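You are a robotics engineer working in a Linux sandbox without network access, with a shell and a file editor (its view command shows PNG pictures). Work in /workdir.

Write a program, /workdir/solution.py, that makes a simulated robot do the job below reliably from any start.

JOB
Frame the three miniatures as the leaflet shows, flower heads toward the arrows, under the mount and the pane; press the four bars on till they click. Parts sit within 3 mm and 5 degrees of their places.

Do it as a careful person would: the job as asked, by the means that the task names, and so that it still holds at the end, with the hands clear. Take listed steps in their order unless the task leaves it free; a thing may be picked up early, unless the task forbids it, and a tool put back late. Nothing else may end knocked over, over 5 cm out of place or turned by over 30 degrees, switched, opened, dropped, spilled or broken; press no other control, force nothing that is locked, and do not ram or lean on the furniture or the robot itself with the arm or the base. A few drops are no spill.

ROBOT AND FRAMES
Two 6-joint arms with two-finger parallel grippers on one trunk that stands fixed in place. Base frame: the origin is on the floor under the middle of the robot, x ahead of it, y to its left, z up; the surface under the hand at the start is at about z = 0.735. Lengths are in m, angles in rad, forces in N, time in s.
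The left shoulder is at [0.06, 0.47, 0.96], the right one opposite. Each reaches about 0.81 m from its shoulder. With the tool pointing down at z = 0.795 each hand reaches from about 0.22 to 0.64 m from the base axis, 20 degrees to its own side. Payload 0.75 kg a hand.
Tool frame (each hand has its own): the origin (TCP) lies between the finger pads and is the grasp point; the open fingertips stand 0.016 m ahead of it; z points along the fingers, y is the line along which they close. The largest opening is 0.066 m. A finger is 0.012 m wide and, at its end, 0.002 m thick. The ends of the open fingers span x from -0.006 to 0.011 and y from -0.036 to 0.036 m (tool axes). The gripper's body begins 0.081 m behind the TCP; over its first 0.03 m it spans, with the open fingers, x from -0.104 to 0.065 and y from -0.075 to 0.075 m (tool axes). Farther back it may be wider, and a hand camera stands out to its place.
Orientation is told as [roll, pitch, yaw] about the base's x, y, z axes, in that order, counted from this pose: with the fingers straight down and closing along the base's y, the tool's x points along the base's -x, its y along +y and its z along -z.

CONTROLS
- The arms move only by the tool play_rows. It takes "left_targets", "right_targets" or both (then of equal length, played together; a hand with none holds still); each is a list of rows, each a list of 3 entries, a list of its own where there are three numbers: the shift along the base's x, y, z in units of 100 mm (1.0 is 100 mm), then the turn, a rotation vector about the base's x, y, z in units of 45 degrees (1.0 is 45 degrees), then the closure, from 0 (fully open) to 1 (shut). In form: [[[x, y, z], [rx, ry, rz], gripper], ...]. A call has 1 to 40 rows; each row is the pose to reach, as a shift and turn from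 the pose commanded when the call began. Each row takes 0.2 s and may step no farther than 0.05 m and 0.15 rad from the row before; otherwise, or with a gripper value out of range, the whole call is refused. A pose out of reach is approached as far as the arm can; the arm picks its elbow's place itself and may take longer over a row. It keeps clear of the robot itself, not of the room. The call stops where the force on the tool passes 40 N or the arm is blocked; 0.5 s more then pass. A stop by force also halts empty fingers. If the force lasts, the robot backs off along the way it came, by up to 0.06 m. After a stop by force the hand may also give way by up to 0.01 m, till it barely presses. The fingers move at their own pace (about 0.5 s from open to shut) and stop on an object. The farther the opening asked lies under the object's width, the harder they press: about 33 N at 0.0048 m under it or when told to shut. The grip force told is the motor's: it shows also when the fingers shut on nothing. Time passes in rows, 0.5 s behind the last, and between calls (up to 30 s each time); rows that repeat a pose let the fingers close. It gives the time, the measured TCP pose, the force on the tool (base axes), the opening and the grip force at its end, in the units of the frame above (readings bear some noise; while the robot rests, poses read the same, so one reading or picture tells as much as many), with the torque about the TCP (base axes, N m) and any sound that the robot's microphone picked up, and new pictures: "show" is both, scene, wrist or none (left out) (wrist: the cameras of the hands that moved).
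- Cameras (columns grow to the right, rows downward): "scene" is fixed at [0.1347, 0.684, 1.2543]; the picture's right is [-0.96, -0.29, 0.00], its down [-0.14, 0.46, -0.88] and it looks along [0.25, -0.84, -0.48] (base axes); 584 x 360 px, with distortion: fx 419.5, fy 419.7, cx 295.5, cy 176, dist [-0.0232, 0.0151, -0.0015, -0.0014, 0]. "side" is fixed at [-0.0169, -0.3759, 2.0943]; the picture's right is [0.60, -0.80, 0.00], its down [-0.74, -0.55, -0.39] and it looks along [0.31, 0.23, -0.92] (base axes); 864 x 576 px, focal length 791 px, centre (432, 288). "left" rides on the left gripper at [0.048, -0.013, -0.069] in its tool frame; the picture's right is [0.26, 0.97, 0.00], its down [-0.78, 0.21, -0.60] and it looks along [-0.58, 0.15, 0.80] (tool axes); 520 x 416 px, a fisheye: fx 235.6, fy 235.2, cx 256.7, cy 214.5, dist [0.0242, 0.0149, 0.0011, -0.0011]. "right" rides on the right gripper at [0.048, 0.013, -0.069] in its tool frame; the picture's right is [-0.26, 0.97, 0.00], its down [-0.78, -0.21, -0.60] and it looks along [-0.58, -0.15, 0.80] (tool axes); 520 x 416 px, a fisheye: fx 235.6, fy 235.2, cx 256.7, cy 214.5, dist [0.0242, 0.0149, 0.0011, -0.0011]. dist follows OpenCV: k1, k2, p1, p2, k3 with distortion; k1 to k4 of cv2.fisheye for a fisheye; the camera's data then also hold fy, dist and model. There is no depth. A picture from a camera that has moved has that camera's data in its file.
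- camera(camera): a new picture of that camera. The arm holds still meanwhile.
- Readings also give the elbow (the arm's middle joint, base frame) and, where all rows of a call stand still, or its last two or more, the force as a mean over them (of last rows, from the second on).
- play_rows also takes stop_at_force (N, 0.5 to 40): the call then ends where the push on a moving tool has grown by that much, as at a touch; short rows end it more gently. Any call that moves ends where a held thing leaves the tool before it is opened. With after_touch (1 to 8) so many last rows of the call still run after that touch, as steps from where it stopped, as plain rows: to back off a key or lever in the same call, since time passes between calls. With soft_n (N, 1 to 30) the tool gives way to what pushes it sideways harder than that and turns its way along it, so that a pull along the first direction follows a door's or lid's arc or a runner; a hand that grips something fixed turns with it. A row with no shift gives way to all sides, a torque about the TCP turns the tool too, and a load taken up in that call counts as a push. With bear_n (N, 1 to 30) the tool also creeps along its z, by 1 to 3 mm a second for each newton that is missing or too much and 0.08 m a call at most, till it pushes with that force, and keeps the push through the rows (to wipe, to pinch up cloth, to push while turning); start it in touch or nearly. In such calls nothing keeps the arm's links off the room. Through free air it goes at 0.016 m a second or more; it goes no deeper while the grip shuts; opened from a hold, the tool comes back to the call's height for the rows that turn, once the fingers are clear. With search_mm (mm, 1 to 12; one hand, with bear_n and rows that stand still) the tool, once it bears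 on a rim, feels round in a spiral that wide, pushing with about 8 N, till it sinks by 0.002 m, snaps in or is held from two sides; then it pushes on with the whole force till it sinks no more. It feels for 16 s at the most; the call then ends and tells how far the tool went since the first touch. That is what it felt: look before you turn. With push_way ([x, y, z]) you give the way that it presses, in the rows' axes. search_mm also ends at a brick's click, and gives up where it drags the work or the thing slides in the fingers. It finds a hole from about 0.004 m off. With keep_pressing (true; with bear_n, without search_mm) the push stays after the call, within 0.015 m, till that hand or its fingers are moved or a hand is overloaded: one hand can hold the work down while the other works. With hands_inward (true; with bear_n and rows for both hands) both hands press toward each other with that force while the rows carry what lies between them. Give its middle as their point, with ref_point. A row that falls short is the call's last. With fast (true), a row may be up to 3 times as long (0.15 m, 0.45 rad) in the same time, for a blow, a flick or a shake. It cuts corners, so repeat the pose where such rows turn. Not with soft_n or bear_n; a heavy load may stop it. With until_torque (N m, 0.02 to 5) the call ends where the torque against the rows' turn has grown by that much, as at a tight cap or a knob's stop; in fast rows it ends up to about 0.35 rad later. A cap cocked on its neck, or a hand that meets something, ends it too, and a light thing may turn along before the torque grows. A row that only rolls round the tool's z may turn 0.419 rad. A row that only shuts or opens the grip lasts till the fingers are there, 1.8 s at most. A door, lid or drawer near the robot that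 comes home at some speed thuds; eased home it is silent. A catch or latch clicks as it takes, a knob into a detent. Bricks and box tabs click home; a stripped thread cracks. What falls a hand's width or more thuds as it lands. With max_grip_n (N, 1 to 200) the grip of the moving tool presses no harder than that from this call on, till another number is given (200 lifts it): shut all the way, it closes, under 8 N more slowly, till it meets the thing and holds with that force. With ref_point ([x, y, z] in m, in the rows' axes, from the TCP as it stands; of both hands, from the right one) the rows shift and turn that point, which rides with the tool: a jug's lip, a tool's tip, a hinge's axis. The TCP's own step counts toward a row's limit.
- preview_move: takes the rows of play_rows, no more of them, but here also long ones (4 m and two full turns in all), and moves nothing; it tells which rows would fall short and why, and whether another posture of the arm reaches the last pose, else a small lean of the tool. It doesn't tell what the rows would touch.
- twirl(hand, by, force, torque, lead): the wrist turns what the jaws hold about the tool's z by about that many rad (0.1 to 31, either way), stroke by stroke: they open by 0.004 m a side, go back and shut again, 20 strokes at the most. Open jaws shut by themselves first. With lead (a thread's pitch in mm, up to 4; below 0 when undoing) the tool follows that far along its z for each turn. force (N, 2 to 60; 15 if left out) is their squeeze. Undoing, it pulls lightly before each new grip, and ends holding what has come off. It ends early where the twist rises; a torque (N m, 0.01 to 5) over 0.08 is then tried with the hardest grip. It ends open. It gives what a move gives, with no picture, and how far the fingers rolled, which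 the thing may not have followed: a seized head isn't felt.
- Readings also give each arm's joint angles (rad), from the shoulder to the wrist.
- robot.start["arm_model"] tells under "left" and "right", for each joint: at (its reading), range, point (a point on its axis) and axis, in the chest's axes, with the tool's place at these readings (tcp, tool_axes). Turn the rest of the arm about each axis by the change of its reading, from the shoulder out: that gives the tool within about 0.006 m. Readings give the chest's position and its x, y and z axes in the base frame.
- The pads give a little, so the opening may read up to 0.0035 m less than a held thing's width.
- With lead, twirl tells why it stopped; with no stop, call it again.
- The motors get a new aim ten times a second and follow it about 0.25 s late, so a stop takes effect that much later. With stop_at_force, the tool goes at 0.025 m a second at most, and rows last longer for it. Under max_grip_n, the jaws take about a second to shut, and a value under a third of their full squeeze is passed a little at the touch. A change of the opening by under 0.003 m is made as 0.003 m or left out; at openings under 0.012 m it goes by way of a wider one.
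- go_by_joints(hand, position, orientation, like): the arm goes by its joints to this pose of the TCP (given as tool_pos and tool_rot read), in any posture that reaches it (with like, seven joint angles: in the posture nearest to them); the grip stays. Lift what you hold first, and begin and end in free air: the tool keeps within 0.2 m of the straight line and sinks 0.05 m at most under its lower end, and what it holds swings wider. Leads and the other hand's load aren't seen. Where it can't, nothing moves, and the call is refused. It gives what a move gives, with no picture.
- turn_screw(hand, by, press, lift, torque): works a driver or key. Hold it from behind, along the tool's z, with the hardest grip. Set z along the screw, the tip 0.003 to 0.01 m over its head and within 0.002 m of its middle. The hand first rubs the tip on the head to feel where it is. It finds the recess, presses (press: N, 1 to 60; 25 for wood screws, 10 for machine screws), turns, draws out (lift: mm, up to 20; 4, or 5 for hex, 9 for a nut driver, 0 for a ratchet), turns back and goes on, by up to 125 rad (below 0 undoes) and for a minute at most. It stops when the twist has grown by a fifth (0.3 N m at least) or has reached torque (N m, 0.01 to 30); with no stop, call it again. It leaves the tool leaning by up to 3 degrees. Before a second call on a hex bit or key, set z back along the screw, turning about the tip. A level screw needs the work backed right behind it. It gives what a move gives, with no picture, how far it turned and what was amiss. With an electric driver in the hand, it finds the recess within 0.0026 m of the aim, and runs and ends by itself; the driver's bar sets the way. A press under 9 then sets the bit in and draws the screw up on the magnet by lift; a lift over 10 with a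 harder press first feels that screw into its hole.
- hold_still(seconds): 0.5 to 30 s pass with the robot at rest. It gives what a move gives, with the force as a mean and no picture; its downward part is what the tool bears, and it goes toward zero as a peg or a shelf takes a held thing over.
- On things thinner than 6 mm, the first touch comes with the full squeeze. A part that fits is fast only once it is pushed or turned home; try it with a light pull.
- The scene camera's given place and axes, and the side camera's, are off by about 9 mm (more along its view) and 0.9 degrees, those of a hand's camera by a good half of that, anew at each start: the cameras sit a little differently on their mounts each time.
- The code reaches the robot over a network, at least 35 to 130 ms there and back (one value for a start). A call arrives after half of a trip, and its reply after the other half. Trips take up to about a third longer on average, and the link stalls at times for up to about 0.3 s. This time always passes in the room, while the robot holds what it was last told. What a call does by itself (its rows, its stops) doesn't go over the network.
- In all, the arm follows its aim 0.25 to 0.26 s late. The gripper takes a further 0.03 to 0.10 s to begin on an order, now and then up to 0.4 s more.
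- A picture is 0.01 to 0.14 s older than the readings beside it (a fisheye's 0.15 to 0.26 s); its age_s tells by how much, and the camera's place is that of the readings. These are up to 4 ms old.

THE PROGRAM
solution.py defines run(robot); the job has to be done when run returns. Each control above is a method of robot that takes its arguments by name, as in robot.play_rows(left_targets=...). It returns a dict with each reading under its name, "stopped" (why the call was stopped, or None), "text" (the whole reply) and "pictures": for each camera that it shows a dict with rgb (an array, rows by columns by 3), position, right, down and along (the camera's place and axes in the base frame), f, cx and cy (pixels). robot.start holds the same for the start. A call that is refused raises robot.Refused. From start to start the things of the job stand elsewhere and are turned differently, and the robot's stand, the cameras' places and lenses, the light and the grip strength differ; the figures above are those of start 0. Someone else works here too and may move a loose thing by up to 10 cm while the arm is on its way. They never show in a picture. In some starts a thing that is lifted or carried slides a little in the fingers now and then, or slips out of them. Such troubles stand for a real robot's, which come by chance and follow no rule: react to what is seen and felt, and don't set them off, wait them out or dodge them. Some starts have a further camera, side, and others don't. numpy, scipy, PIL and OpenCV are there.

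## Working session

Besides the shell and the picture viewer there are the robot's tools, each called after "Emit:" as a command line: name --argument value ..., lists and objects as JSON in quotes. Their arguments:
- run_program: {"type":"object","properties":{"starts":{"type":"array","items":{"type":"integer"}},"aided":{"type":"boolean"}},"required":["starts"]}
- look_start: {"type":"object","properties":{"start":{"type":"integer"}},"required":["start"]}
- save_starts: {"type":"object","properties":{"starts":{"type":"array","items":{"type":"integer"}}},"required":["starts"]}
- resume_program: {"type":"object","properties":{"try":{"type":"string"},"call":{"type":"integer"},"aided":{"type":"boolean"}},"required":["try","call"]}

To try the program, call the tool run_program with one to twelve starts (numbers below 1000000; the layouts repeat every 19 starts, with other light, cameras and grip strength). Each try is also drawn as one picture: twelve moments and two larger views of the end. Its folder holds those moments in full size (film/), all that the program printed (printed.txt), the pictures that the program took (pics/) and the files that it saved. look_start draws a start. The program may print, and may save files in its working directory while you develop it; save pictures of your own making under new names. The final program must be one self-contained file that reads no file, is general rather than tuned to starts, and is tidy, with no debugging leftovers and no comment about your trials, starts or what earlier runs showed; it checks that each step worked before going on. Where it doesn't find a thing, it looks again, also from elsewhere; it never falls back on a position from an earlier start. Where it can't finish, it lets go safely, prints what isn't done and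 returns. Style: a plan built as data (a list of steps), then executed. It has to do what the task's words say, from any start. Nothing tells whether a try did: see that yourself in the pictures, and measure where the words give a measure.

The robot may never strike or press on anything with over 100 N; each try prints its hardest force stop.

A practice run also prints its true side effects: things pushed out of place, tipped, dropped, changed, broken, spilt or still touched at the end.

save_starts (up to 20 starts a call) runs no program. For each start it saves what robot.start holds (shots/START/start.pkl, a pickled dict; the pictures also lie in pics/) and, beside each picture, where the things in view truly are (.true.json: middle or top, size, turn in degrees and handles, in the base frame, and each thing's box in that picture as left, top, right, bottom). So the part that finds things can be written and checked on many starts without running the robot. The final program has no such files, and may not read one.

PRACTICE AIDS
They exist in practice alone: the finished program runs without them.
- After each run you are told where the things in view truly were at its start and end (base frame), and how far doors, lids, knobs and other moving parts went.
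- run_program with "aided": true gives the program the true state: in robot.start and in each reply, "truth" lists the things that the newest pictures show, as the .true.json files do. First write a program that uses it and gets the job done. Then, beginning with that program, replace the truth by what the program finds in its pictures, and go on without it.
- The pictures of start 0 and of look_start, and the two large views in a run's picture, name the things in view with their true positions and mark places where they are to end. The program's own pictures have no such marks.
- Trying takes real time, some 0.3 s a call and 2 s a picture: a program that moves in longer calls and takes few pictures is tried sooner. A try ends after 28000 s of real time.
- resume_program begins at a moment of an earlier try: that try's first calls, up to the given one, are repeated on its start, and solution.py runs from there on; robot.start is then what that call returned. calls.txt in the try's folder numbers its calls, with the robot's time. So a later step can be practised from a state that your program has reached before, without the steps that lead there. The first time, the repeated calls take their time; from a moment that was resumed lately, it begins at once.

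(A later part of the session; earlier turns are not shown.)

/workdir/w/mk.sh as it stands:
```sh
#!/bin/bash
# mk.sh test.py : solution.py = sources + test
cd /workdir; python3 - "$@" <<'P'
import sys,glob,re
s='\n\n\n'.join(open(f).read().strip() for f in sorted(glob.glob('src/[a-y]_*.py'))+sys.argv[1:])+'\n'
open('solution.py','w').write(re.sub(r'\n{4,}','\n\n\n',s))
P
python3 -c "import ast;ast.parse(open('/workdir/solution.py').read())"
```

```bash
cd /workdir; w/mk.sh; awk 'length>120' solution.py | wc -l; grep -n -i -E "dbg|debug|truth|plant|trial|TODO" solution.py | head; cat src/j_job.py
```

```text
0
626:        trials = int(np.clip(3 * np.prod(np.maximum(1, 1.5 * sizes)), 200, 12000))
627:        draws = 1.25 * np.random.default_rng(0).standard_normal((trials, 6)) * (sizes > 1.2)
# ---------------------------------------------------------------- the job

TABLE_SPOTS = [(0.3, -0.03), (0.51, -0.08), (0.52, -0.28), (0.55, -0.47), (0.3, -0.42), (0.3, -0.22),
               (0.3, 0.1), (0.48, 0.2), (0.48, 0.38), (0.3, 0.35)]
SEARCH_AREA = np.array([(-0.17, -0.25), (0.3, 0.25)])
LEAFLET_AREA = np.array([(0, -0.2), (0.3, 0.2)])
WALL_PIECE = 33.6 * MM
PANE_SHARE = 0.185
WAYS_TO_LOOK = [(0.235, 0), (0.19, 35 * DEG), (0.19, -35 * DEG)]
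SIDE_STEPS = np.array([(0, 0.08), (0.06, 0.03), (0.06, -0.04), (0, -0.08), (-0.02, 0)])


class Framer(Worker):
    """The steps of the job, each of which makes one attempt."""

    def look_at(self, spot, distance, yaw, lean=None):
        """Looks at a spot of the table. Gives the hand and its picture, or nothing if no hand gets there."""
        axes = leaning_down(yaw, -np.interp(spot[0], (0.3, 0.65), (0, 33 * DEG)) if lean is None else lean)
        tool = pose((max(spot[0], 0.28), spot[1], TABLE) - distance * axes[:, 2], axes)
        for hand in sorted(self.hands, key=lambda hand: (bool(hand.load()), abs(hand.chain.shoulder[1] - spot[1]))):
            room = distances(carry(tool, hand.bulk()), self.scene.besides(hand.load())).min()
            if room > 0.012 and strain(hand, hand.chain.wrist(tool)) < np.inf and hand.can_take(tool, FULL_OPENING):
                self.travel(hand, tool, FULL_OPENING)
                return hand, self.look(hand)[0]
        return None, None

    def searches(self, thing, spot):
        """What to look for, in which area, beside which things and on what.

        A part that was lost may have fallen over, and may lie on the frame or on other parts. Those of its own kind
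        are masked lest they be taken for it, but for the miniatures, which their flowers tell apart.
        """
        kit, scene = self.kit, self.scene
        if thing is kit.leaflet:
            spot = kit.frame.now()[:2, 3]
        area = spot + (LEAFLET_AREA if thing is kit.leaflet else SEARCH_AREA)
        yield thing, *area, scene.things
        if isinstance(thing, Part) and thing.lost_at is not None and scene.knows(kit.frame):
            alike = [part for part in kit.parts if type(part) is type(thing) is not Miniature
                     and (scene.knows(part) or part.fast)]
            sides = kit.frame_sides if isinstance(thing, Bar) else []
            frame_area = kit.frame.now()[:2, 3] + np.array([[-1], [1]]) * (0.125 + 0.7 * thing.shape.size[0])
            for upset in thing.upsets:
                yield upset, *area, [kit.frame, *alike]
            yield thing, *frame_area, alike, not thing.shape.glassy, kit.frame
            for upset in thing.upsets[:1]:
                yield upset, *frame_area, alike + sides, True, kit.frame
            for guise in () if thing.shape.glassy else (thing, *thing.upsets[:1]):
                yield guise, *area, [kit.frame, *alike], True

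    def search(self, hand, view, thing, spot):
        """Searches a picture about a spot, last for a blank square, which a glint can mimic. Gives what it found."""
        ways = sorted(self.searches(thing, spot), key=lambda way: isinstance(way[0], BlankMiniature))
        return next((way[0] for way in ways if self.scene.discover(hand, view, *way)), None)

    def trace_pane(self, spot):
        """Looks for the pane about a spot from several sides, as it hardly shows on the frame and glints hide it."""
        kit, frame, pane, sights = self.kit, self.kit.frame, self.kit.pane, []
        if hand := self.look_at(frame.now()[:2, 3], 0.2, 0)[0]:
            self.confirm(hand, frame)
        for step in SIDE_STEPS:
            hand, view = self.look_at(spot + step, 0.19, 0)
            if hand:
                sights.append((view, inv(frame.now()) @ hand.camera()))
        beneath = self.scene.besides(pane, kit.trunk, kit.leaflet, kit.room_wall)
        at, share = likeliest_rest(pane, [(view, frame.now() @ eye) for view, eye in sights], spot, beneath)
        if share > PANE_SHARE and self.over_frame(at):
            self.scene.put(pane, inv(frame.now()) @ at, spread([1.5, 1, 0.7], [1.5, 0.5, 0.7]), frame)
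        elif share > PANE_SHARE:
            self.scene.put(pane, at, pane.lying(3, 2))

    def recover_pane(self):
        """Finds a lost pane. If it may have fallen into its seat, where it doesn't show, it will be felt for there."""
        frame, pane = self.kit.frame, self.kit.pane
        self.trace_pane(pane.lost_at[:2, 3])
        aloft = (inv(frame.now()) @ pane.lost_at)[2, 3] > 24 * MM
        if not self.scene.knows(pane) and aloft and self.over_frame(pane.lost_at, 0.05):
            self.scene.put(pane, pane.seats[0], spread([3, 3, 1], 1), frame)
        if self.scene.knows(pane):
            pane.seated = pane.framed and norm(pane.pose[:2, 3]) < 6 * MM and abs(pane.pose[1, 0]) < 2.5 * DEG

    def over_frame(self, at, margin=0):
        frame = self.kit.frame
        return (abs(inv(frame.now()) @ at)[:2, 3] < frame.shape.size[:2] + margin).all()

    def find(self, things, also=()):
        """Looks for things, first where they were lost and then all over the table, and for some more on the way."""
        located = self.scene.located
        stops = [(thing.lost_at[:2, 3], way, ()) for thing in things if thing.lost_at is not None and not located(thing)
                 for way in np.roll(WAYS_TO_LOOK, 1 - thing.losses, 0)]
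        stops += [(spot, way, () if way[1] else also) for way in WAYS_TO_LOOK for spot in TABLE_SPOTS]
        for spot, way, extra in stops:
            missing = [thing for thing in (*extra, *things) if not located(thing)]
            if not missing:
                return
            hand, view = self.look_at(spot, *way)
            for thing in missing if hand else ():
                found = self.search(hand, view, thing, spot)
                if found and thing.lost_at is None:
                    self.scene.spanned = np.vstack([self.scene.spanned, carry(thing.now(), thing.shape.hull)])
                elif found is thing and not thing.back_in_place():
                    thing.lost_at = None
        if not located(*things):
            raise Trouble("not found: " + ", ".join(thing.name for thing in things if not located(thing)))

    def find_parts(self):
        """Finds the loose parts and, the first time, the boards; the one on which the pictures lie has stands."""
        kit = self.kit
        if kit.pane.lost_at is not None and not self.scene.knows(kit.pane):
            self.recover_pane()
        self.find(kit.loose_parts(), kit.boards)
        if kit.pictures_spot is None:
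            kit.pictures_spot = np.median([part.now()[:3, 3] for part in (*kit.miniatures, kit.mount, kit.pane)], 0)
            with suppress(Trouble):
                self.find(kit.boards)
        for board in kit.boards:
            if self.scene.knows(board) and norm(board.now()[:3, 3] - kit.pictures_spot) < 0.15:
                board.shape = board_shape(stands=True)

    def stuck(self):
        """The parts beside the frame that could not be taken up where they lie."""
        return [part for part in self.kit.parts + self.kit.upsets if part.patience <= 0 and self.scene.knows(part)
                and part.holder not in self.hands and not self.over_frame(part.now())]

    def fallen(self):
        return [upset for upset in self.kit.upsets if self.scene.knows(upset)]

    def read_leaflet(self):
        """Gives each miniature the seat in which the leaflet's drawing from above shows its flower.

        The leaflet stands at the back of the table, so the hands keep out of the room behind it from now on.
        """
        leaflet, wall, hues = self.kit.leaflet, self.kit.room_wall, []
        for distance, yaw in ((0.165, 0), (0.18, 20 * DEG), (0.18, -20 * DEG)):
            foot = carry(leaflet.now(), DRAWN_WINDOWS[1] * X_AXIS)
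            hand, view = self.look_at(foot[:2], distance, yaw, -40 * DEG)
            at = hand and leaflet.by_drawing(view, inv(hand.camera()) @ leaflet.now())
            if at is not None and view.shows(view.project(carry(at, DRAWN_WINDOWS))).all():
                shift = carry(inv(leaflet.now()) @ hand.camera() @ at, DRAWN_WINDOWS[1]) - DRAWN_WINDOWS[1]
                self.scene.put(leaflet, leaflet.now() @ pose(shift * X_AXIS), leaflet.lying(5, 2))
                hues.append(leaflet.hues(view, at))
                scores = {order: np.mean(hues, 0)[order, range(3)].sum() for order in itertools.permutations(range(3))}
                second, best = sorted(scores, key=scores.get)[-2:]
                if scores[best] > scores[second] + 0.03:
                    for miniature, window in zip(self.kit.miniatures, best):
                        miniature.seats = (flat((window - 1) * 60 * MM, 0, 13.8 * MM),)
                    self.scene.put(wall, leaflet.now() @ inv(leaflet.rest) @ wall.rest, spread(0.01, 0.01))
                    return
        self.lose(leaflet, "could not be read")

    def within_reach(self, pull):
        """Whether the hands would get to all seats, past the leaflet, if the frame were drawn in so far."""
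        frame = pose(-pull * X_AXIS) @ self.kit.frame.now()
        for part in self.kit.parts:
            grips = leaning_grips(part.holds())[0]
            for seat in part.seats:
                if np.isinf(effort(self.hands, frame @ seat @ grips, part.opening, [self.kit.leaflet]).min()):
                    return False
        return True

    def frame_is_near(self):
        """Whether all seats are within reach with some to spare. A frame with a bar on can no longer be taken."""
        known = self.scene.knows(self.kit.frame, self.kit.leaflet)
        return any(bar.seated for bar in self.kit.bars) or (known and self.within_reach(-0.01))

    def pull_frame(self):
        """Takes the frame by its near wall, between two notches, and draws it as far as is needed and there is room."""
        frame = self.kit.frame
        for part in filter(None, (hand.load() for hand in self.hands)):
            self.put_down(part)
        others = [thing for thing in self.scene.besides(frame, self.kit.table) if thing.holder is not frame]
        outline = carry(frame.now(), frame.shape.points * (1, 1, 0.2))
        needed = next((pull for pull in np.arange(-0.005, 0.15, 0.005) if self.within_reach(pull)), 0)
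        pulls = needed + np.linspace(0.05, 0.025, 6)
        pull = next((pull for pull in pulls if distances(outline - pull * X_AXIS, others).min() > 6 * MM), pulls[-1])
        grips, awkward = leaning_grips([(0, np.pi / 2, -39 * MM, 16 * MM)])
        grips, away = np.vstack([pose(u * X_AXIS) @ grips for u in (-0.03, 0.03)]), pose(-pull * X_AXIS)
        tools = np.array([frame.now() @ grips, away @ frame.now() @ grips])
        hand, column = easiest(self.hands, tools, opening_for(WALL_PIECE), self.scene.things, np.tile(awkward, 2))
        self.grasp(hand, frame, grips[column], WALL_PIECE)
        start = hand.now()
        with suppress(Trouble):
            self.steer(hand, raised(away @ start, MM), free=False)
        self.jaws(hand, opening_for(WALL_PIECE))
        drawn = hand.now() @ inv(start) @ frame.pose
        self.scene.put(frame, flat(*drawn[:2, 3], frame.pose[2, 3], yaw_of(drawn)), frame.lying(3, 3))
        self.lift_off(hand)

    def next_leg(self, part):
        taken = [bar.pose[:3, 3] for bar in self.kit.bars if bar.seated]
        goals = [(self.kit.frame, seat) for seat in part.seats
                 if all(norm(seat[:3, 3] - spot) > 0.02 for spot in taken)]
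        cost, leg = route(self.scene, part, goals)
        if cost > 2 * LEG_COST:
            cost, leg = route(self.scene, part, goals, resting_places(self.scene, self.kit, part))
        if leg is None and part.holder not in self.hands:
            self.lose(part, "cannot be got at where it seemed to lie")
        if leg is None:
            raise Trouble(f"there is no way to bring the {part.name} to its place")
        return leg

    def bring(self, part):
        """Carries a part to its seat, or to a resting place on the way there."""
        if part.holder not in self.hands or not self.scene.knows(part):
            part.patience -= 1
            leg = self.next_leg(part)
            self.pick(leg.hand, part, leg.grip)
        leg = self.next_leg(part)
        self.clicks_counted, framed = self.clicks(), leg.support is self.kit.frame
        try:
            hopeless = (framed and part.held_too_deep()) or (not self.lay(part, leg) and framed)
        except Trouble:
            if part in self.scene.things or max(part.misfit(leg.target())) > 12 * MM:
                raise
            hopeless = False
        if hopeless:
            self.put_down(part)
            raise Trouble(f"the {part.name} does not go in from this grip")
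        self.release(part, leg)
        if part.seated and isinstance(part, Miniature):
            self.build_in(part)

    def build_in(self, part):
        """Counts a part as a piece of the frame from now on."""
        frame = self.kit.frame
        seat = min(part.seats, key=lambda seat: part.misfit(frame.now() @ seat)[0])
        part.pose = seat if isinstance(part, Bar) else flat(*part.pose[:2, 3], seat[2, 3], yaw_of(part.pose))
        part.seated = part.fast = True
        self.scene.forget(part)
        if part.inlaid:
            frame.shape = frame.shape.topped(part.inlaid, part.pose)

    def feel_pane(self):
        """Feels whether the pane lies lower than the frame's rim, and rubs it in while it doesn't.

        The rim is felt on both sides, since a pane that lies askew may cover it on one.
        """
        frame, mount, pane = self.kit.frame, self.kit.mount, self.kit.pane
        *rims, middle = np.array([(30, -40, 25), (-30, 40, 25), (0, 0, 24)]) * MM
        hand, axes = toucher(self.scene, carry(frame.now(), [*rims, middle]))
        levels = [self.touch(hand, axes, frame, rim) for rim in rims]
        level = min(np.mean(levels), min(levels) + 0.5 * MM)
        for enough, size in np.array([(1, 3), (0.7, 5), (0.5, 8), (0.4, 0)]) * MM:
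            depth = level - self.touch(hand, axes, frame, middle)
            if depth > enough or not size:
                break
            self.rub_about(hand, size)
            self.scene.loosen(mount, spread([1, 1, 0], [0, 0, 0.5]))
            self.lift_off(hand)
        self.lift_off(hand)
        if depth > 3.2 * MM:
            self.lose(pane, "is not in the frame")
        if depth <= enough:
            pane.pose, pane.seated = flat(*pane.pose[:2, 3], rims[0][2], yaw_of(pane.pose)), False
            self.trace_pane(frame.now()[:2, 3])
            raise Trouble("the pane lies on the rim")
        self.build_in(mount)
        self.build_in(pane)

    def press(self, bar):
        """Presses a bar on until it clicks. If it doesn't, its ends are rubbed onto their pins, or it is laid anew."""
        top, end = bar.shape.size * Z_AXIS, max(bar.shape.size[0] - 27 * MM, 0) * X_AXIS
        for loose_ends in ((), (top - end, top + end)):
            for point in loose_ends:
                hand, axes = toucher(self.scene, carry(bar.now(), [point]))
                self.touch(hand, axes, bar, point)
                self.rub_about(hand, 2 * MM)
                self.lift_off(hand)
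            hand, axes = toucher(self.scene, carry(bar.now(), [top]))
            self.touch(hand, axes, bar, top)
            if self.clicks() > self.clicks_counted or self.bear_down(hand):
                self.build_in(bar)
                return self.lift_off(hand)
            hand.shunned.append(hand.now())
            self.scene.loosen(bar, spread(1, 1))
            self.lift_off(hand)
        bar.seated = False

    def withdraw(self):
        """Puts down what is still held and takes both hands clear."""
        for hand in sorted(self.hands, key=lambda hand: hand.load() is None):
            for last_try in (False, False, True, True):
                with suppress(Trouble, hand.robot.Refused):
                    if hand.load() and last_try:
                        self.let_go(hand)
                    elif hand.load():
                        self.put_down(hand.load())
                    self.park(hand)
                    break


@dataclass
class Step:
    name: str
    attempt: Callable
    done: Callable
    tries: int


def make_plan(framer):
    kit = framer.kit

    def laying(part):
        return Step(f"lay the {part.name} in", partial(framer.bring, part), lambda: part.seated, 18)

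    def pressing(bar):
        return Step(f"press the {bar.name} on", partial(framer.press, bar), lambda: bar.fast, 6)

    return [
        Step("find the frame", partial(framer.find, [kit.frame]), lambda: framer.scene.knows(kit.frame), 3),
        Step("find the leaflet", partial(framer.find, [kit.leaflet]), lambda: framer.scene.knows(kit.leaflet), 3),
        Step("read the leaflet", framer.read_leaflet, lambda: all(part.seats for part in kit.miniatures), 3),
        Step("find the parts", framer.find_parts, lambda: framer.scene.located(*kit.loose_parts()), 3),
        Step("free what cannot be taken up", lambda: framer.rake(framer.stuck()[0]), lambda: not framer.stuck(), 5),
        Step("turn over what has fallen", lambda: framer.turn_over(framer.fallen()[0]),
             lambda: not framer.fallen(), 10),
        Step("bring the frame within reach", framer.pull_frame, framer.frame_is_near, 4),
        *map(laying, (*kit.miniatures, kit.mount, kit.pane)),
        Step("feel that the pane lies flat", framer.feel_pane, lambda: kit.pane.fast, 5),
        *(step for bar in kit.bars for step in (laying(bar), pressing(bar))),
    ]


def run(robot):
    framer = Framer(robot)
    plan = make_plan(framer)
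    while (step := next((step for step in plan if not step.done()), None)) and step.tries:
        try:
            step.attempt()
        except (Trouble, robot.Refused) as trouble:
            print(f"{step.name}: {trouble}")
        step.tries -= not step.done()
    framer.withdraw()
    print("Not done: " + "; ".join(step.name for step in plan if not step.done()) if step else "Done.")
```

```bash
cd /workdir; cat src/h_plan.py; cat w/q5.py; cat w/q1.py | head -40
```

```text
# ---------------------------------------------------------------- choosing hands, grips and resting places

LEG_COST = 10.0
TOUCH_OPENING = 4 * MM


class Trouble(Exception):
    """Something did not go as meant; the step may be tried again."""


@dataclass
class Leg:
    """One carry of a part: by which hand, in which grip, and to which pose on which thing."""
    hand: Hand
    grip: np.ndarray
    support: Thing
    place: np.ndarray

    def target(self):
        return self.support.now() @ self.place

    def over(self, part, height):
        """The tool's pose that holds the part so high above its target."""
        return raised(self.target(), height) @ inv(part.pose)

    def slid(self, part):
        """Whether the held part has left this grip."""
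        slide = six_of(pose(-FINGERTIPS) @ part.pose @ self.grip @ pose(FINGERTIPS))
        return norm(slide[:3]) > 2.5 * MM or norm(slide[3:]) > 5 * DEG

    def check_grip(self, part):
        if self.slid(part):
            raise Trouble(f"the {part.name} slid in the jaws")


def strain(hand, wrists):
    """A cost for how far the arm has to stretch; endless beyond its reach."""
    reach = norm(wrists - hand.chain.shoulder, axis=-1)
    return np.where(reach > LONGEST_REACH, np.inf, (np.maximum(reach - 0.52, 0) / 0.03) ** 2)


def hindrance(tools, opening, things):
    """A cost for how near the gripper comes to the things; endless where it would run into them.

    The fingertips, whose height is watched closely, may come a little nearer to what is beneath them.
    """
    fingers, body = gripper_points(opening)
    grace = np.outer(np.interp(FINGERTIPS[2] - fingers[:, 2], (3 * MM, 9 * MM), (2 * MM, 0.5 * MM)), Z_AXIS)
    by_fingers = distances(carry_all(tools, fingers) + grace, things).min(-1)
    by_body = distances(carry_all(tools, body), things).min(-1)
    cost = np.interp(by_fingers / MM, (-3, 0, 0.8, 2, 3), (170, 14, 4, 1, 0))
    cost += (np.maximum(20 * MM - by_body, 0) / (6 * MM)) ** 2
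    return np.where((by_fingers < -3 * MM) | (by_body < 8 * MM), np.inf, cost)


def mistrust(hand, tools):
    """A cost for poses like those where this hand was in trouble."""
    cost = np.zeros(len(tools))
    for tool in hand.shunned:
        near = (abs(tools[:, :2, 3] - tool[:2, 3]) < (0.03, 0.1)).all(1)
        cost += 6 * near * np.exp(-(norm(tools[:, :3, :3] - tool[:3, :3], axis=(1, 2)) / 0.25) ** 2)
    return cost


def free_places(scene, kit, part, margin=6 * MM, uneven=0):
    """The places on a board, or on the table between the things and well off the wall, that have room for a part."""
    others, cell = scene.besides(part, kit.table, kit.trunk), 5 * MM
    grid = lattice(np.arange(0.1, 0.8, cell), np.arange(-0.7, 0.7, cell), [TABLE])[:, :, 0]
    level = np.where(distances(grid + 3 * MM * Z_AXIS, others) < 2 * MM, 6 * MM, 0)
    level[(distances(grid + 14 * MM * Z_AXIS, others) < 7 * MM) | (scene.inside(grid) < cell)] = np.nan
    level[distances(grid, [kit.room_wall], 0.2) < 0.11] = np.nan
    places = np.array([flat(x, y, TABLE, yaw) for x, y, yaw in itertools.product(
        np.arange(0.26, 0.6, 0.02), np.arange(-0.5, 0.51, 0.02), np.arange(8) * np.pi / 4)])
    footprint = lattice(*(np.linspace(-half, half, int(half / cell) + 2) for half in part.shape.size[:2] + margin), [0])
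    cells = np.rint((carry_all(places, footprint.reshape(-1, 3)) - grid[0, 0]) / cell).astype(int)
    heights = level[cells[..., 0], cells[..., 1]]
    return [(kit.table, inv(kit.table.now()) @ raised(place, height.max()))
            for place, height in zip(places, heights) if np.ptp(height) <= uneven]


def resting_places(scene, kit, part):
    """Where a part can be put down and taken anew: on the free stands and, but for a sheet, on level places."""
    others = [other for other in kit.parts if other in scene.besides(part)]
    boards = [board for board in kit.boards if board in scene.things and len(board.shape.boxes) > 1]
    stands = [(board, stand) for board, stand in itertools.product(boards, part.stands)
              if distances(carry(board.now() @ stand, part.shape.points), others).min() > 4 * MM]
    return stands if isinstance(part, Sheet) else stands + free_places(scene, kit, part)


def come_to_rest(shape, at, things):
    """The pose in which a stiff sheet lies on some level things, about in a given place and turn."""
    level = flat(*at[:2, 3], TABLE, yaw_of(at))
    ground = lattice(*(np.linspace(-half, half, int(half / (2 * MM))) for half in shape.size[:2]), [0.0]).reshape(-1, 3)
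    for thing in things:
        local, boxes = carry(inv(thing.now()) @ level, ground * (1, 1, 0))[:, None], thing.shape.boxes
        over = ((local > boxes[:, 0]) & (local < boxes[:, 1]))[..., :2].all(2)
        ground[:, 2] = np.maximum(ground[:, 2], ((boxes[:, 1] - local)[..., 2] * over).max(1))
    planes = ConvexHull(np.vstack([ground, -0.01 * Z_AXIS])).equations
    plane = max(planes[planes[:, 2] > 0.5], key=lambda plane: plane[3] / plane[2])
    return level @ pose(-plane[3] / plane[2] * Z_AXIS, turn(np.cross(Z_AXIS, plane[:3])))


def likeliest_rest(pane, sights, spot, things):
    """The pose of the pane, lying on the things about a spot, that agrees best with some pictures, and how well.

    Its long edges count most, so the best pose is tried again at other places along its length.
    """
    steps, yaws = lattice(*[np.arange(-2, 3)] * 3).reshape(-1, 3), np.arange(-180, 0, 2.5) * DEG

    def polished(at):
        for size in (3, 2, 1.2, 0.6):
            moves = np.array([flat(u * MM, v * MM, 0, yaw * 0.7 * DEG) for u, v, yaw in size * steps])
            poses = come_to_rest(pane.shape, at, things) @ moves
            shares = np.mean([view.tinting(pane.shape, inv(camera) @ poses) for view, camera in sights], 0)
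            at = poses[shares.argmax()]
        return at, shares.max()

    def best(starts):
        return max(map(polished, starts), key=lambda rest: rest[1], default=(np.eye(4), 0))

    at, share = best(at for (view, camera), height in itertools.product(sights, (11 * MM, 26 * MM)) for at
                     in view.scan(pane.shape, camera, flat(0, 0, TABLE + height), yaws, spot - 0.14, spot + 0.14, 4))
    return best(at @ flat(u * MM, 0, 0) for u in range(-40, 41, 10) if share)


def cheapest_chain(cost, awkward, final):
    """The cheapest chain of up to three legs from place 0 to a final place, given a cost for each place and hold.

    Gives its cost and its legs as (from, hold, to).
    """
    to_go, choices = np.where(final, 0, np.inf), []
    for _ in range(3):
        onward = cost + to_go[:, None]
        totals = cost + onward.min(0) + awkward + LEG_COST
        choices.append((totals.argmin(1), onward.argmin(0)))
        to_go = np.where(final, 0, totals.min(1))
    place, chain = 0, []
    for holds, ends in reversed(choices):
        if not final[place]:
            chain.append((place, holds[place], ends[holds[place]]))
            place = chain[-1][2]
    return to_go[0], chain


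def effort(hands, tools, opening, things):
    """For each hand, a cost for taking each of the tool's poses."""
    by_hand = [strain(hand, hand.chain.wrist(tools)) + mistrust(hand, tools) for hand in hands]
    return hindrance(tools, opening, things) + by_hand


def route(scene, part, goals, rests=()):
    """The cost and the first leg of the easiest way to one of the goals, by way of resting places if need be."""
    places, hands, others = [(part, np.eye(4)), *goals, *rests], scene.hands, scene.besides(part)
    poses = np.array([support.now() @ place for support, place in places])
    final = np.isin(np.arange(len(places)), 1 + np.arange(len(goals)))
    grips, awkward = leaning_grips(part.holds())
    held = part.holder in hands
    if held:
        grips, awkward = np.vstack([grips, [inv(part.pose)]]), np.r_[awkward, 3]
    cost = np.stack([strain(hand, carry_all(poses, hand.chain.wrist(grips))) for hand in hands], 1)
    if held:
        cost[0], rolls = np.inf, np.zeros(cost.shape[1:])
        cost[0, hands.index(part.holder), -1] = -3
    else:
        rolled = np.array([effort(hands, poses[0] @ part.rolled(grips, roll), part.opening, others)
                           + (roll / (4 * DEG)) ** 2 for roll in part.rolls])
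        cost[0], rolls = rolled.min(0), np.take(part.rolls, rolled.argmin(0))
        cost[0] += part.astray * (grips[:, 0, 3] / (12 * MM)) ** 2
    weighed, tried = {0}, {(0, side, len(grips) - 1) for side in (0, 1) if held}

    def grip_at(place, side, grip):
        return part.rolled(grips[grip], rolls[side, grip] * (place == 0))

    while True:
        total, chain = cheapest_chain(cost.reshape(len(places), -1), np.tile(awkward, len(hands)), final)
        if np.isinf(total):
            return total, None
        stops = [(place, *divmod(hold, len(grips))) for start, hold, end in chain for place in (start, end)]
        unweighed = {stop[0] for stop in stops} - weighed
        if unweighed:
            for place in unweighed:
                cost[place] = effort(hands, poses[place] @ grips, part.opening, others)
            weighed |= unweighed
        elif tried.issuperset(stops):
            return total, Leg(hands[stops[0][1]], grip_at(*stops[0]), *places[stops[1][0]])
        else:
            for stop in set(stops) - tried:
                if not hands[stop[1]].can_take(poses[stop[0]] @ grip_at(*stop), part.opening):
                    cost[stop] = np.inf
            tried.update(stops)


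def tipped(upset, grip):
    """The lowest pose over a level place from which a part in this grip falls over, and how far it drops from there."""
    fingers, body = gripper_points(upset.opening)
    options = []
    for vector in upset.tips:
        tip = pose(axes=turn(vector)) @ pose(-upset.shape.hull.mean(0))
        lowest = carry(tip, upset.shape.hull)[:, 2].min()
        lift = max(MM - lowest, 3 * MM - carry(tip @ grip, fingers)[:, 2].min(),
                   13 * MM - carry(tip @ grip, body)[:, 2].min())
        options.append((raised(tip, lift), lift + lowest))
    return min(options, key=lambda option: option[1])


def tipping_pose(scene, kit, upset):
    """Where the hand that holds a part best lets it fall over: low, with room, and where it can be taken up again."""
    hand, grip, lifts = upset.holder, inv(upset.pose), np.array([0, 10, 20, 30]) * MM
    tool, tools, costs = tipped(upset, grip)[0] @ grip, [], []
    for margin, uneven, cost in ((30 * MM, 0, 0), (16 * MM, 0, 3), (16 * MM, 7 * MM, 6), (6 * MM, 7 * MM, 12)):
        for support, place in free_places(scene, kit, upset, margin, uneven):
            at = support.now() @ place
            far = min(strain(each, at[:3, 3] + 0.2 * Z_AXIS).clip(0, 8) for each in scene.hands)
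            near_edge = (max(0.12 - scene.inside(at[:3, 3]), 0) / 0.02) ** 2
            tools += [raised(at @ tool, lift) for lift in lifts]
            costs += [cost + far + near_edge + (lift / (8 * MM)) ** 2 for lift in lifts]
    tools = np.reshape(tools, (-1, 4, 4))
    choices = by_ease([hand], [tools, raised(tools, 0.05)], upset.opening, scene.besides(upset), costs)
    for _, column in itertools.islice(choices, 200):
        if flight(hand, raised(tools[column], 0.01)):
            return tools[column]
    raise Trouble(f"there is no place to turn the {upset.name} over")


def touching(point, axes):
    """The tool's pose with the lowest edge of its shut fingertips at a point."""
    return pose(point - axes @ (FINGERTIPS + X_AXIS * np.clip(-40 * MM * axes[2, 0], -5 * MM, 5 * MM)), axes)


def by_ease(hands, tools, opening, things, awkward):
    """The hands that can take all poses of a column of the tool's poses, each with that column, the easiest first."""
    cost = np.max([effort(hands, row, opening, things) for row in tools], 0) + awkward
    for side, hand in enumerate(hands):
        away = tools[0] - hand.now()
        cost[side] += 0.3 * norm(away[:, :3, :3], axis=(1, 2)) + 3 * norm(away[:, :3, 3], axis=1)
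    for side, column in zip(*np.unravel_index(np.argsort(cost, None), cost.shape)):
        if cost[side, column] < np.inf and all(hands[side].can_take(row[column], opening) for row in tools):
            yield hands[side], column


def easiest(*choice):
    for hand, column in by_ease(*choice):
        return hand, column
    raise Trouble("no hand gets there")


def toucher(scene, points, rolls=(0,)):
    """The hand, and the tool's axes, that suit best to push down on some points with the shut fingertips."""
    turns = np.array(list(itertools.product(np.arange(12) * 30 * DEG, LEANS[LEANS >= 0], rolls)))
    axes = np.array([leaning_down(yaw, lean) @ turn(X_AXIS * roll) for yaw, lean, roll in turns])
    tools = np.array([[raised(touching(point, each), 5 * MM) for each in axes] for point in points])
    awkward = ((turns[:, 1:] / (12 * DEG, 6 * DEG)) ** 2).sum(1)
    hand, column = easiest(scene.hands, tools, TOUCH_OPENING, scene.things, awkward)
    return hand, axes[column]


def raker(scene, part, top):
    """The way, the hand and the tool's axes to draw a part along the table: clear of the things and off the edge."""
    others = [thing for thing in scene.besides(part) if len(thing.shape.points)]
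    outline = carry(part.now(), part.shape.points) * (1, 1, 0) + (TABLE + 10 * MM) * Z_AXIS

    def merit(way):
        room = np.mean([distances(outline + shift * way, others) for shift in (0.01, 0.025, 0.04)])
        far = min(strain(hand, top + 0.04 * way + (-0.06, 0, 0.2)).clip(0, 8) for hand in scene.hands)
        return room + 0.3 * min(scene.inside(top + 0.04 * way), 0.05) - far * MM

    for way in sorted((turn(Z_AXIS * yaw) @ X_AXIS for yaw in np.arange(16) * np.pi / 8), key=merit, reverse=True):
        with suppress(Trouble):
            return way, *toucher(scene, [top, top + 0.04 * way], (-32 * DEG, 0, 32 * DEG))
    raise Trouble(f"no hand gets to the {part.name}")
import sys; sys.argv=['x','y']
exec(open('/workdir/w/q2.py').read().split("np.set_printoptions(precision=0)")[0])
def ok(p,seat):
    g,a=G[p]; tools=K.frame.now()@seat@g
    try: easiest(W.hands,[tools],p.opening,W.scene.besides(K.short_bars[1],K.frame),a); return True
    except Trouble: return False
def touchable(pts):
    try: toucher(W.scene,carry(K.frame.now(),np.array(pts)*MM)); return True
    except Trouble: return False
for x in (.26,.3,.36,.44,.5,.55,.6):
  row=[]
  for y in (-.22,-.12,-.04,.04,.12,.17):
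    cell=''
    for yaw in (-112,-90,-70):
        world(x,y,yaw,lx=max(x+.11,.52),ly=y*.6,W=W)
        if not W.frame_is_near():
            need=next((p for p in np.arange(-.005,.15,.005) if W.within_reach(p)),9)
            grips,aw=leaning_grips([(0,np.pi/2,-39*MM,16*MM)]); grips=np.vstack([pose(u*X_AXIS)@grips for u in(-.03,.03)])
            try: easiest(W.hands,np.array([K.frame.now()@grips,pose(-(need+.05)*X_AXIS)@K.frame.now()@grips]),opening_for(WALL_PIECE),W.scene.things,np.tile(aw,2)); cell+=' p%-3.0f'%(need*1e3)
            except Trouble: cell+=' X%-3.0f'%(need*1e3)
            continue
        bad=''.join(p.name.split()[-2:][0][0] for p in parts for seat in p.seats[::2] if not ok(p,seat))
        bad+=''.join('T' for pts in ([(30,-40,25),(-30,40,25),(0,0,24)],[(0,37,38)],[(0,-37,38)],[(102,0,38)],[(-102,0,38)]) if not touchable(pts))
        cell+=' %-4s'%(bad or '.')
    row.append(cell)
  print(x,'|'.join(row),flush=True)
exec(open('/workdir/w/rp.py').read())
class R0:
    class Refused(Exception): pass
    start=pickle.load(open('/workdir/shots/11/start.pkl','rb'))
def world(fx,fy,yaw,lx=0.656,ly=-0.11,bar=(0.442,-0.491,-137),W=None):
    W=W or Framer(R0); K=W.kit; S=W.scene; K.frame.shape=frame_shape(); S.things=[K.table,K.trunk]
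    S.put(K.frame,flat(fx,fy,TABLE,yaw*DEG),spread(.3,.2))
    S.put(K.leaflet,flat(lx,ly,0,-90*DEG)@K.leaflet.rest,spread(.3,.2))
    S.put(K.room_wall,K.leaflet.now()@inv(K.leaflet.rest)@K.room_wall.rest,spread(.01,.01))
    b=K.short_bars[1]; S.put(b,flat(bar[0],bar[1],TABLE+6*MM,bar[2]*DEG),spread(.3,.2))
    S.spanned=np.array([(0.3,-0.6,TABLE),(0.68,0.3,TABLE)])
    return W
if __name__=='__main__' and len(sys.argv)==1:
    W=world(.555,-.146,-109); K=W.kit; b=K.short_bars[1]
    print('shoulders',[h.chain.shoulder for h in W.hands],'overreach',W.overreach(.58))
    for seat in b.seats:
        at=K.frame.now()@seat; grips,aw=leaning_grips(b.holds())
        print(at[:3,3],'route',route(W.scene,b,[(K.frame,seat)])[0],'least reach',[norm(h.chain.wrist(at@grips)-h.chain.shoulder,axis=-1).min().round(3) for h in W.hands],'hindrance',hindrance(at@grips,b.opening,W.scene.besides(b)).min())
```

```bash
cd /workdir; cat src/i_skills.py
```

```text
# ---------------------------------------------------------------- skills

TIP_POINTS = FINGERTIPS + np.array([(20, 0, 0), (-10, 17, 0), (-10, -17, 0)]) * MM


class Worker:
    """Looks, moves, picks, lays and presses."""

    def __init__(self, robot):
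        self.scene, self.kit = Scene(), Kit()
        self.hands = [Hand(robot, self.scene, side) for side in ("left", "right")]
        self.clicks_counted = 0
        for fixed in (self.kit.table, self.kit.trunk):
            self.scene.put(fixed, fixed.rest, spread(0.01, 0.01))

    def clicks(self):
        return sum(hand.arm.snaps for hand in self.hands)

    def look(self, hand, *loose):
        """Takes a picture and follows the things in it, of which some may have moved. Gives it and their fits."""
        view, fits, load = hand.picture(), {}, hand.load()
        for thing in sorted(self.scene.things, key=lambda thing: (thing is not load, -len(thing.shape.boxes))):
            if len(thing.shape.points) and self.scene.knows(thing) and norm(gap(thing.now(), hand.now())[:3]) < 0.4:
                leeway = thing.lying(5, 3) if thing in loose else None
                if thing is load:
                    leeway = spread([4, 0.2, 4], [1, 8, 1], inv(load.pose) @ pose(FINGERTIPS))
                fits[thing] = self.scene.track(hand, view, thing, leeway)
        return view, {thing: fit for thing, fit in fits.items() if fit}

    def lose(self, thing, reason):
        thing.lost_at, thing.seated = thing.now(), False
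        (thing.original if isinstance(thing, Upset) else thing).losses += 1
        self.scene.forget(thing)
        raise Trouble(f"the {thing.name} {reason}")

    def confirm(self, hand, thing):
        """Looks whether a thing is still in its place.

        One that was missed and then found there again is believed, and so is a board, which a held sheet can hide.
        """
        view, fits = self.look(hand, thing)
        believed = thing.back_in_place() or thing.invisible or thing in self.kit.boards
        if not (believed or (thing in fits and thing.confirmed(view, fits[thing]))):
            self.lose(thing, "is not where it was")

    def go(self, hand, path, free=True):
        arrived, part = hand.arm.follow(path, free), hand.load()
        reason = hand.arm.reply["stopped"] or "it could not reach its goal"
        if part and not arrived:
            self.jaws(hand, 0)
        if part and hand.arm.opening < part.width - 6 * MM:
            part.patience, part.astray = PATIENCE_AFTER_FALL, True
            self.lose(part, f"slipped out of the {hand.side} hand")
        if not arrived:
            hand.shunned.append(hand.chain.forward(path[-1] + hand.errors[:6])[0])
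            raise Trouble(f"the {hand.side} hand stopped: {reason}")

    def steer(self, hand, goal, free=True):
        self.go(hand, joint_path(hand, line(hand.now(), goal), hand.arm.angles), free)

    def fly(self, hand, goal):
        path = flight(hand, goal)
        if path is None:
            hand.shunned.append(goal)
            raise Trouble(f"the {hand.side} hand has no clear way to its goal")
        self.go(hand, path)

    def park(self, hand):
        goal = pose((0.3, np.copysign(0.52, hand.chain.shoulder[1]), 0.92), leaning_down(0))
        if norm(gap(hand.now(), goal)[:3]) > 0.05:
            self.fly(hand, goal)

    def travel(self, hand, goal, opening=None):
        """Takes the other hand out of the way and this one to a pose, setting empty jaws on the way."""
        self.park(next(other for other in self.hands if other is not hand))
        if opening is not None and not hand.load():
            hand.arm.closure = 1 - opening / FULL_OPENING
        self.fly(hand, goal)

    def jaws(self, hand, opening):
        hand.arm.closure = 1 - opening / FULL_OPENING
        hand.arm.play([hand.arm.aim])

    def nudge(self, hand, goal, points, free=True):
        """A small move by the joints that promise the least error at some points that ride with the tool.

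        A joint that slides comes to rest a little off, the more so after a very short slide.
        """
        tool, rates = hand.now(), hand.error_rates()[:, :6]
        weights = np.array([1, 1, 0.5])
        rows = np.vstack([weights[:, None] * (tool[:3, :3] @ (rates[:3] + np.cross(rates[3:].T, point).T))
                          for point in points] + [0.08 * tool[:3, :3] @ rates[3:]])
        wanted = np.r_[((carry(goal, points) - carry(tool, points)) * weights).ravel(), 0.08 * gap(tool, goal)[3:]]
        options = []
        for chosen in itertools.product((0, 1), repeat=6):
            if any(chosen):
                step = np.linalg.lstsq(rows * chosen, wanted, rcond=1e-6)[0] * chosen
                slip = np.interp(np.abs(step), [0.001, 0.005], [0.0025, 0.0012]) * chosen
                options.append((norm(wanted - rows @ step) ** 2 + norm(rows * slip) ** 2, step))
        self.go(hand, [hand.arm.angles + min(options, key=lambda option: option[0])[1]], free)

    def settle(self, hand, goal, points, sideways, upward, free=True):
        """Nudges the tool until some points that ride with it are near their goal. Tells whether they were at once."""
        for count in range(8):
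            off = np.abs(carry(goal, points) - carry(hand.now(), points))
            if off[:, :2].max() < sideways and off[:, 2].max() < upward:
                break
            self.nudge(hand, goal, points, free)
        return count == 0

    def grasp(self, hand, thing, grip, width):
        """Comes down round a thing, looking on the way, and shuts the jaws where it has this width."""
        planned, opening = thing.now(), opening_for(width)
        top = thing.shape.size[2] - carry(grip, FINGERTIPS)[2] + 5 * MM * abs(grip[2, 0])
        points = carry(inv(grip), thing.shape.corners.clip(-0.05, 0.05))

        def over(height):
            return raised(thing.now() @ grip, height)

        self.travel(hand, over(0.075), opening)
        for height in (top + 0.02, top + 0.005):
            self.confirm(hand, thing)
            change = gap(planned, thing.now())
            if norm(change[:3]) > 0.015 or norm(change[3:]) > 8 * DEG:
                if isinstance(thing, BlankMiniature):
                    self.lose(thing, "may have been a glint")
                raise Trouble(f"the {thing.name} lies otherwise than it seemed from afar")
            self.steer(hand, over(height))
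        for height, sideways, upward in np.array([(top / MM + 3.5, 1.1, 1.5), (0, 2, 0.7), (0, 2, 1)]) * MM:
            self.settle(hand, over(height), points, sideways, upward, free=height > 0)
            if thing not in self.look(hand)[1] and not thing.invisible:
                self.steer(hand, raised(hand.now(), 0.03))
                self.lose(thing, "moved as the fingers came down")
        self.jaws(hand, 0)
        if abs(hand.arm.opening - width + 1.5 * MM) > 3.5 * MM + 10 * MM * abs(grip[2, 1]):
            self.jaws(hand, opening)
            hand.shunned.append(hand.now())
            self.lose(thing, "was not caught by the jaws")

    def pick(self, hand, part, grip):
        """Grasps a part and lifts it. One that swings down in the jaws, and would drag, is set down again."""
        roll = abs(grip[2, 1]) / DEG
        self.grasp(hand, part, grip, part.width)
        held = inv(hand.now()) @ part.now()
        held[1, 3] -= carry(held, part.shape.size * Z_AXIS / 2)[1]
        doubt = spread([0.8, 0.3, 0.8 + roll / 10], [0.8 + roll / 2, 1, 1], inv(held) @ pose(FINGERTIPS))
        self.scene.put(part, held, doubt, hand)
        self.look(hand)
        start, corners = hand.now(), carry(part.now(), part.shape.corners)
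        self.steer(hand, raised(start, 0.03))
        self.look(hand)
        if (carry(part.now(), part.shape.corners) - corners)[:, 2].min() < 0.015:
            self.steer(hand, start, free=False)
            self.jaws(hand, part.opening)
            self.scene.put(part, start @ held, part.lying(3, 2))
            self.steer(hand, raised(start, 0.035))
            part.astray = True
            raise Trouble(f"the {part.name} swung down in the jaws")
        part.patience = type(part).patience

    def lay(self, part, leg):
        """Carries a held part over its place and lowers it, anew if it lands on a rim. Tells whether it got down.

        A sinking hand tends to stray away from its shoulder, so it aims a little short.
        """
        hand, framed = leg.hand, leg.support is self.kit.frame
        rims, proud, play = (part.rims, part.proud, 0.5 * MM) if framed else ((0,), MM, 2.5 * MM)
        self.travel(hand, leg.over(part, rims[0] + 0.04))
        self.confirm(hand, leg.support)
        short = 0.4 * MM * unit(carry(inv(leg.target()), hand.chain.shoulder) * (1, 1, 0))
        for along in np.array([0, 0, 0, 0.6, -0.6, 0, 1, -1, 0]) * MM:
            aim, rim = replace(leg, place=leg.place @ pose(short + along * X_AXIS)), rims[-1]
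            if part.misfit(aim.target())[2] > rim + 1.5 * MM:
                rim = rims[0]
                leg.check_grip(part)
                self.steer(hand, aim.over(part, rim + 0.014))
                self.confirm(hand, leg.support)
            for _ in range(3):
                leg.check_grip(part)
                self.settle(hand, aim.over(part, rim + 0.0025), part.corners_held(), play, 1.3 * MM)
                self.look(hand)
                if part.misfit(aim.target())[0] < 1.4 * play:
                    break
            if self.lower(part, aim, rims[-1], proud, play):
                return True
        return False

    def lower(self, part, leg, rim, proud, play):
        """Lowers a part in short steps. Tells whether it is down, or at least too deep inside the rim to be lifted.

        Where it lands on something that stands above the rim, it is shoved to and fro along its length to drop in.
        """
        stalls = shove = 0
        for _ in range(15):
            before, aim = part.misfit(leg.target())[1], replace(leg, place=leg.place @ pose(shove * X_AXIS))
            self.nudge(leg.hand, aim.over(part, max(before - 3 * MM, proud - MM)), part.corners_held(), free=False)
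            self.scene.loosen(self.kit.frame, spread([0.2, 0.2, 0], [0, 0, 0.1]))
            self.look(leg.hand, leg.support)
            aside, lowest, highest = part.misfit(leg.target())
            inside = (lowest + highest) / 2 < rim - 1.8 * MM and rim > proud + 2 * MM
            if highest < proud + 1.3 * MM if inside else (highest < proud + 2.5 * MM and aside < 1.5 * play):
                return True
            stalled = lowest > before - 0.7 * MM
            stalls = stalls + stalled if stalled or not shove else 0
            shove = -1.4 * MM * np.sign((inv(leg.target()) @ part.now())[0, 3]) * (stalled and lowest > rim + 3 * MM)
            if leg.slid(part) or stalls >= (6 if inside else 4 if shove else 2):
                break
        return inside

    def release(self, part, leg):
        """Opens the jaws, but not so far that they wedge, rises and looks how the part lies."""
        hand, opening = leg.hand, min(part.opening, part.width + 8 * MM)
        self.jaws(hand, opening)
        if hand.arm.opening < opening - 2 * MM:
            self.jaws(hand, max(hand.arm.opening - MM, part.width + 2 * MM))
        at = inv(leg.target()) @ part.now()
        laid = leg.place @ flat(*at[:2, 3], 0, yaw_of(at))
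        self.scene.put(part, laid, spread([0.7, 0.7, 1.5], [1.5, 1, 1]), leg.support)
        part.seated, part.astray, part.lost_at = part.framed, False, None
        self.steer(hand, raised(hand.now(), 0.035))
        self.confirm(hand, part)
        aside, _, highest = part.misfit(leg.target())
        part.seated = part.framed and (part.shape.glassy or (aside < 2.2 * MM and highest < part.proud + part.vague))

    def put_down(self, part):
        for places in (resting_places, free_places):
            leg = route(self.scene, part, places(self.scene, self.kit, part))[1]
            if leg:
                self.lay(part, leg)
                return self.release(part, leg)
        raise Trouble(f"there is no place to put the {part.name} down")

    def turn_over(self, upset):
        """Takes up a part that has fallen over, tips it past its balance on a free place and lets it down there."""
        others = self.scene.besides(upset)
        if upset.holder not in self.hands:
            upset.patience -= 1
            grips, awkward = leaning_grips(upset.holds())
            awkward += [(tipped(upset, grip)[1] / (6 * MM)) ** 2 for grip in grips]
            grips = np.vstack([upset.rolled(grips, roll) for roll in upset.rolls])
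            awkward = np.concatenate([awkward + (roll / (4 * DEG)) ** 2 for roll in upset.rolls])
            hand, column = easiest(self.hands, [upset.now() @ grips], upset.opening, others, awkward)
            self.pick(hand, upset, grips[column])
        hand = upset.holder
        goal = tipping_pose(self.scene, self.kit, upset)
        self.travel(hand, raised(goal, 0.01))
        self.settle(hand, goal, TIP_POINTS, 4 * MM, 1.2 * MM, free=False)
        self.jaws(hand, upset.opening)
        self.scene.forget(upset)
        upset.original.lost_at = upset.now()
        self.steer(hand, raised(pose(-0.03 * goal[:3, 2] * (1, 1, 0)) @ goal, 5 * MM))

    def rake(self, part):
        """Sets the shut fingertips on a part and draws it into the open, off what it leans on or lies against."""
        part.patience, top = PATIENCE_AFTER_FALL, carry(part.now(), part.shape.size * Z_AXIS)
        way, hand, axes = raker(self.scene, part, top)
        self.travel(hand, raised(touching(top, axes), 0.06), TOUCH_OPENING)
        self.look(hand)
        for height in (0.045, 0.035, 0.025):
            self.settle(hand, raised(touching(top, axes), height), TIP_POINTS, 2 * MM, 1.5 * MM)
        for shift in np.arange(-40, 41, 5).clip(0) * MM:
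            lowest = touching((*(top + shift * way)[:2], TABLE), axes)
            self.steer(hand, raised(lowest, max(gap(lowest, hand.now())[2] - 6.5 * MM, 0)), free=False)
        self.steer(hand, raised(hand.now(), 0.04))
        self.lose(part, "was drawn aside")

    def let_go(self, hand):
        """Lowers what the hand holds onto whatever is beneath it, and opens the jaws."""
        part, drops = hand.load(), np.arange(0, 0.4, 2 * MM)
        points = carry_all(np.array([raised(hand.now(), -drop) for drop in drops]),
                           np.vstack([hand.bulk(), carry(part.pose, part.shape.points)]))
        drop = drops[(distances(points, self.scene.besides(part)).min(1) < 2 * MM).argmax()]
        hand.arm.follow(joint_path(hand, line(hand.now(), raised(hand.now(), -drop)), hand.arm.angles), free=False)
        self.jaws(hand, part.opening)
        self.scene.put(part, part.now(), part.lying(5, 3))

    def touch(self, hand, axes, thing, point):
        """Sets the shut fingertips down lightly on a point of the frame or of a thing in it. Gives their height."""
        def over(height):
            return raised(touching(carry(thing.now(), point), axes), height)

        self.travel(hand, over(0.04), TOUCH_OPENING)
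        self.confirm(hand, self.kit.frame)
        self.steer(hand, over(0.014))
        self.look(hand)
        self.settle(hand, over(0.006), TIP_POINTS, 1.2 * MM, 1.5 * MM)
        for height in (0.002, -0.002, -0.004):
            self.nudge(hand, over(height), TIP_POINTS, free=False)
        return carry(hand.now(), FINGERTIPS)[2] - self.kit.frame.now()[2, 3]

    def rub(self, hand, shifts):
        """Moves the fingertips along a level track while they bear on what they touch, leading them where they lag."""
        start = hand.now()
        for shift in shifts:
            goal, lead = pose(shift) @ start, -3 * MM * Z_AXIS
            for _ in range(3):
                self.steer(hand, pose(lead) @ goal, free=False)
                lag = gap(hand.now(), goal)[:3] * (1, 1, 0)
                if norm(lag) < MM:
                    break
                lead = lead + lag.clip(-3 * MM, 3 * MM)

    def rub_about(self, hand, size):
        """Rubs to and fro across and along the frame, so that a part that lies on a rim drops in."""
        track = np.array([(0, 1, 0), (0, -1, 0), (0, 0, 0), (1, 0, 0), (-1, 0, 0), (0, 0, 0)])
        self.rub(hand, size * track @ self.kit.frame.now()[:3, :3].T)

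    def bear_down(self, hand):
        """Pushes straight down, harder and harder, until there is a click. Tells whether there was one."""
        arm, snaps, start, aim = hand.arm, hand.arm.snaps, hand.now(), hand.arm.aim
        for _ in range(13):
            drift = carry(hand.now(), FINGERTIPS) - carry(start, FINGERTIPS)
            aim = pose((-0.7 * drift[0], -0.7 * drift[1], -3 * MM)) @ aim
            if arm.snaps > snaps or norm(drift) > 6 * MM or not arm.play([aim]):
                break
        return arm.snaps > snaps

    def lift_off(self, hand):
        self.steer(hand, raised(hand.now(), 0.035))
        self.scene.loosen(self.kit.frame, spread([1.5, 1.5, 0], [0, 0, 0.8]))
        self.confirm(hand, self.kit.frame)
```

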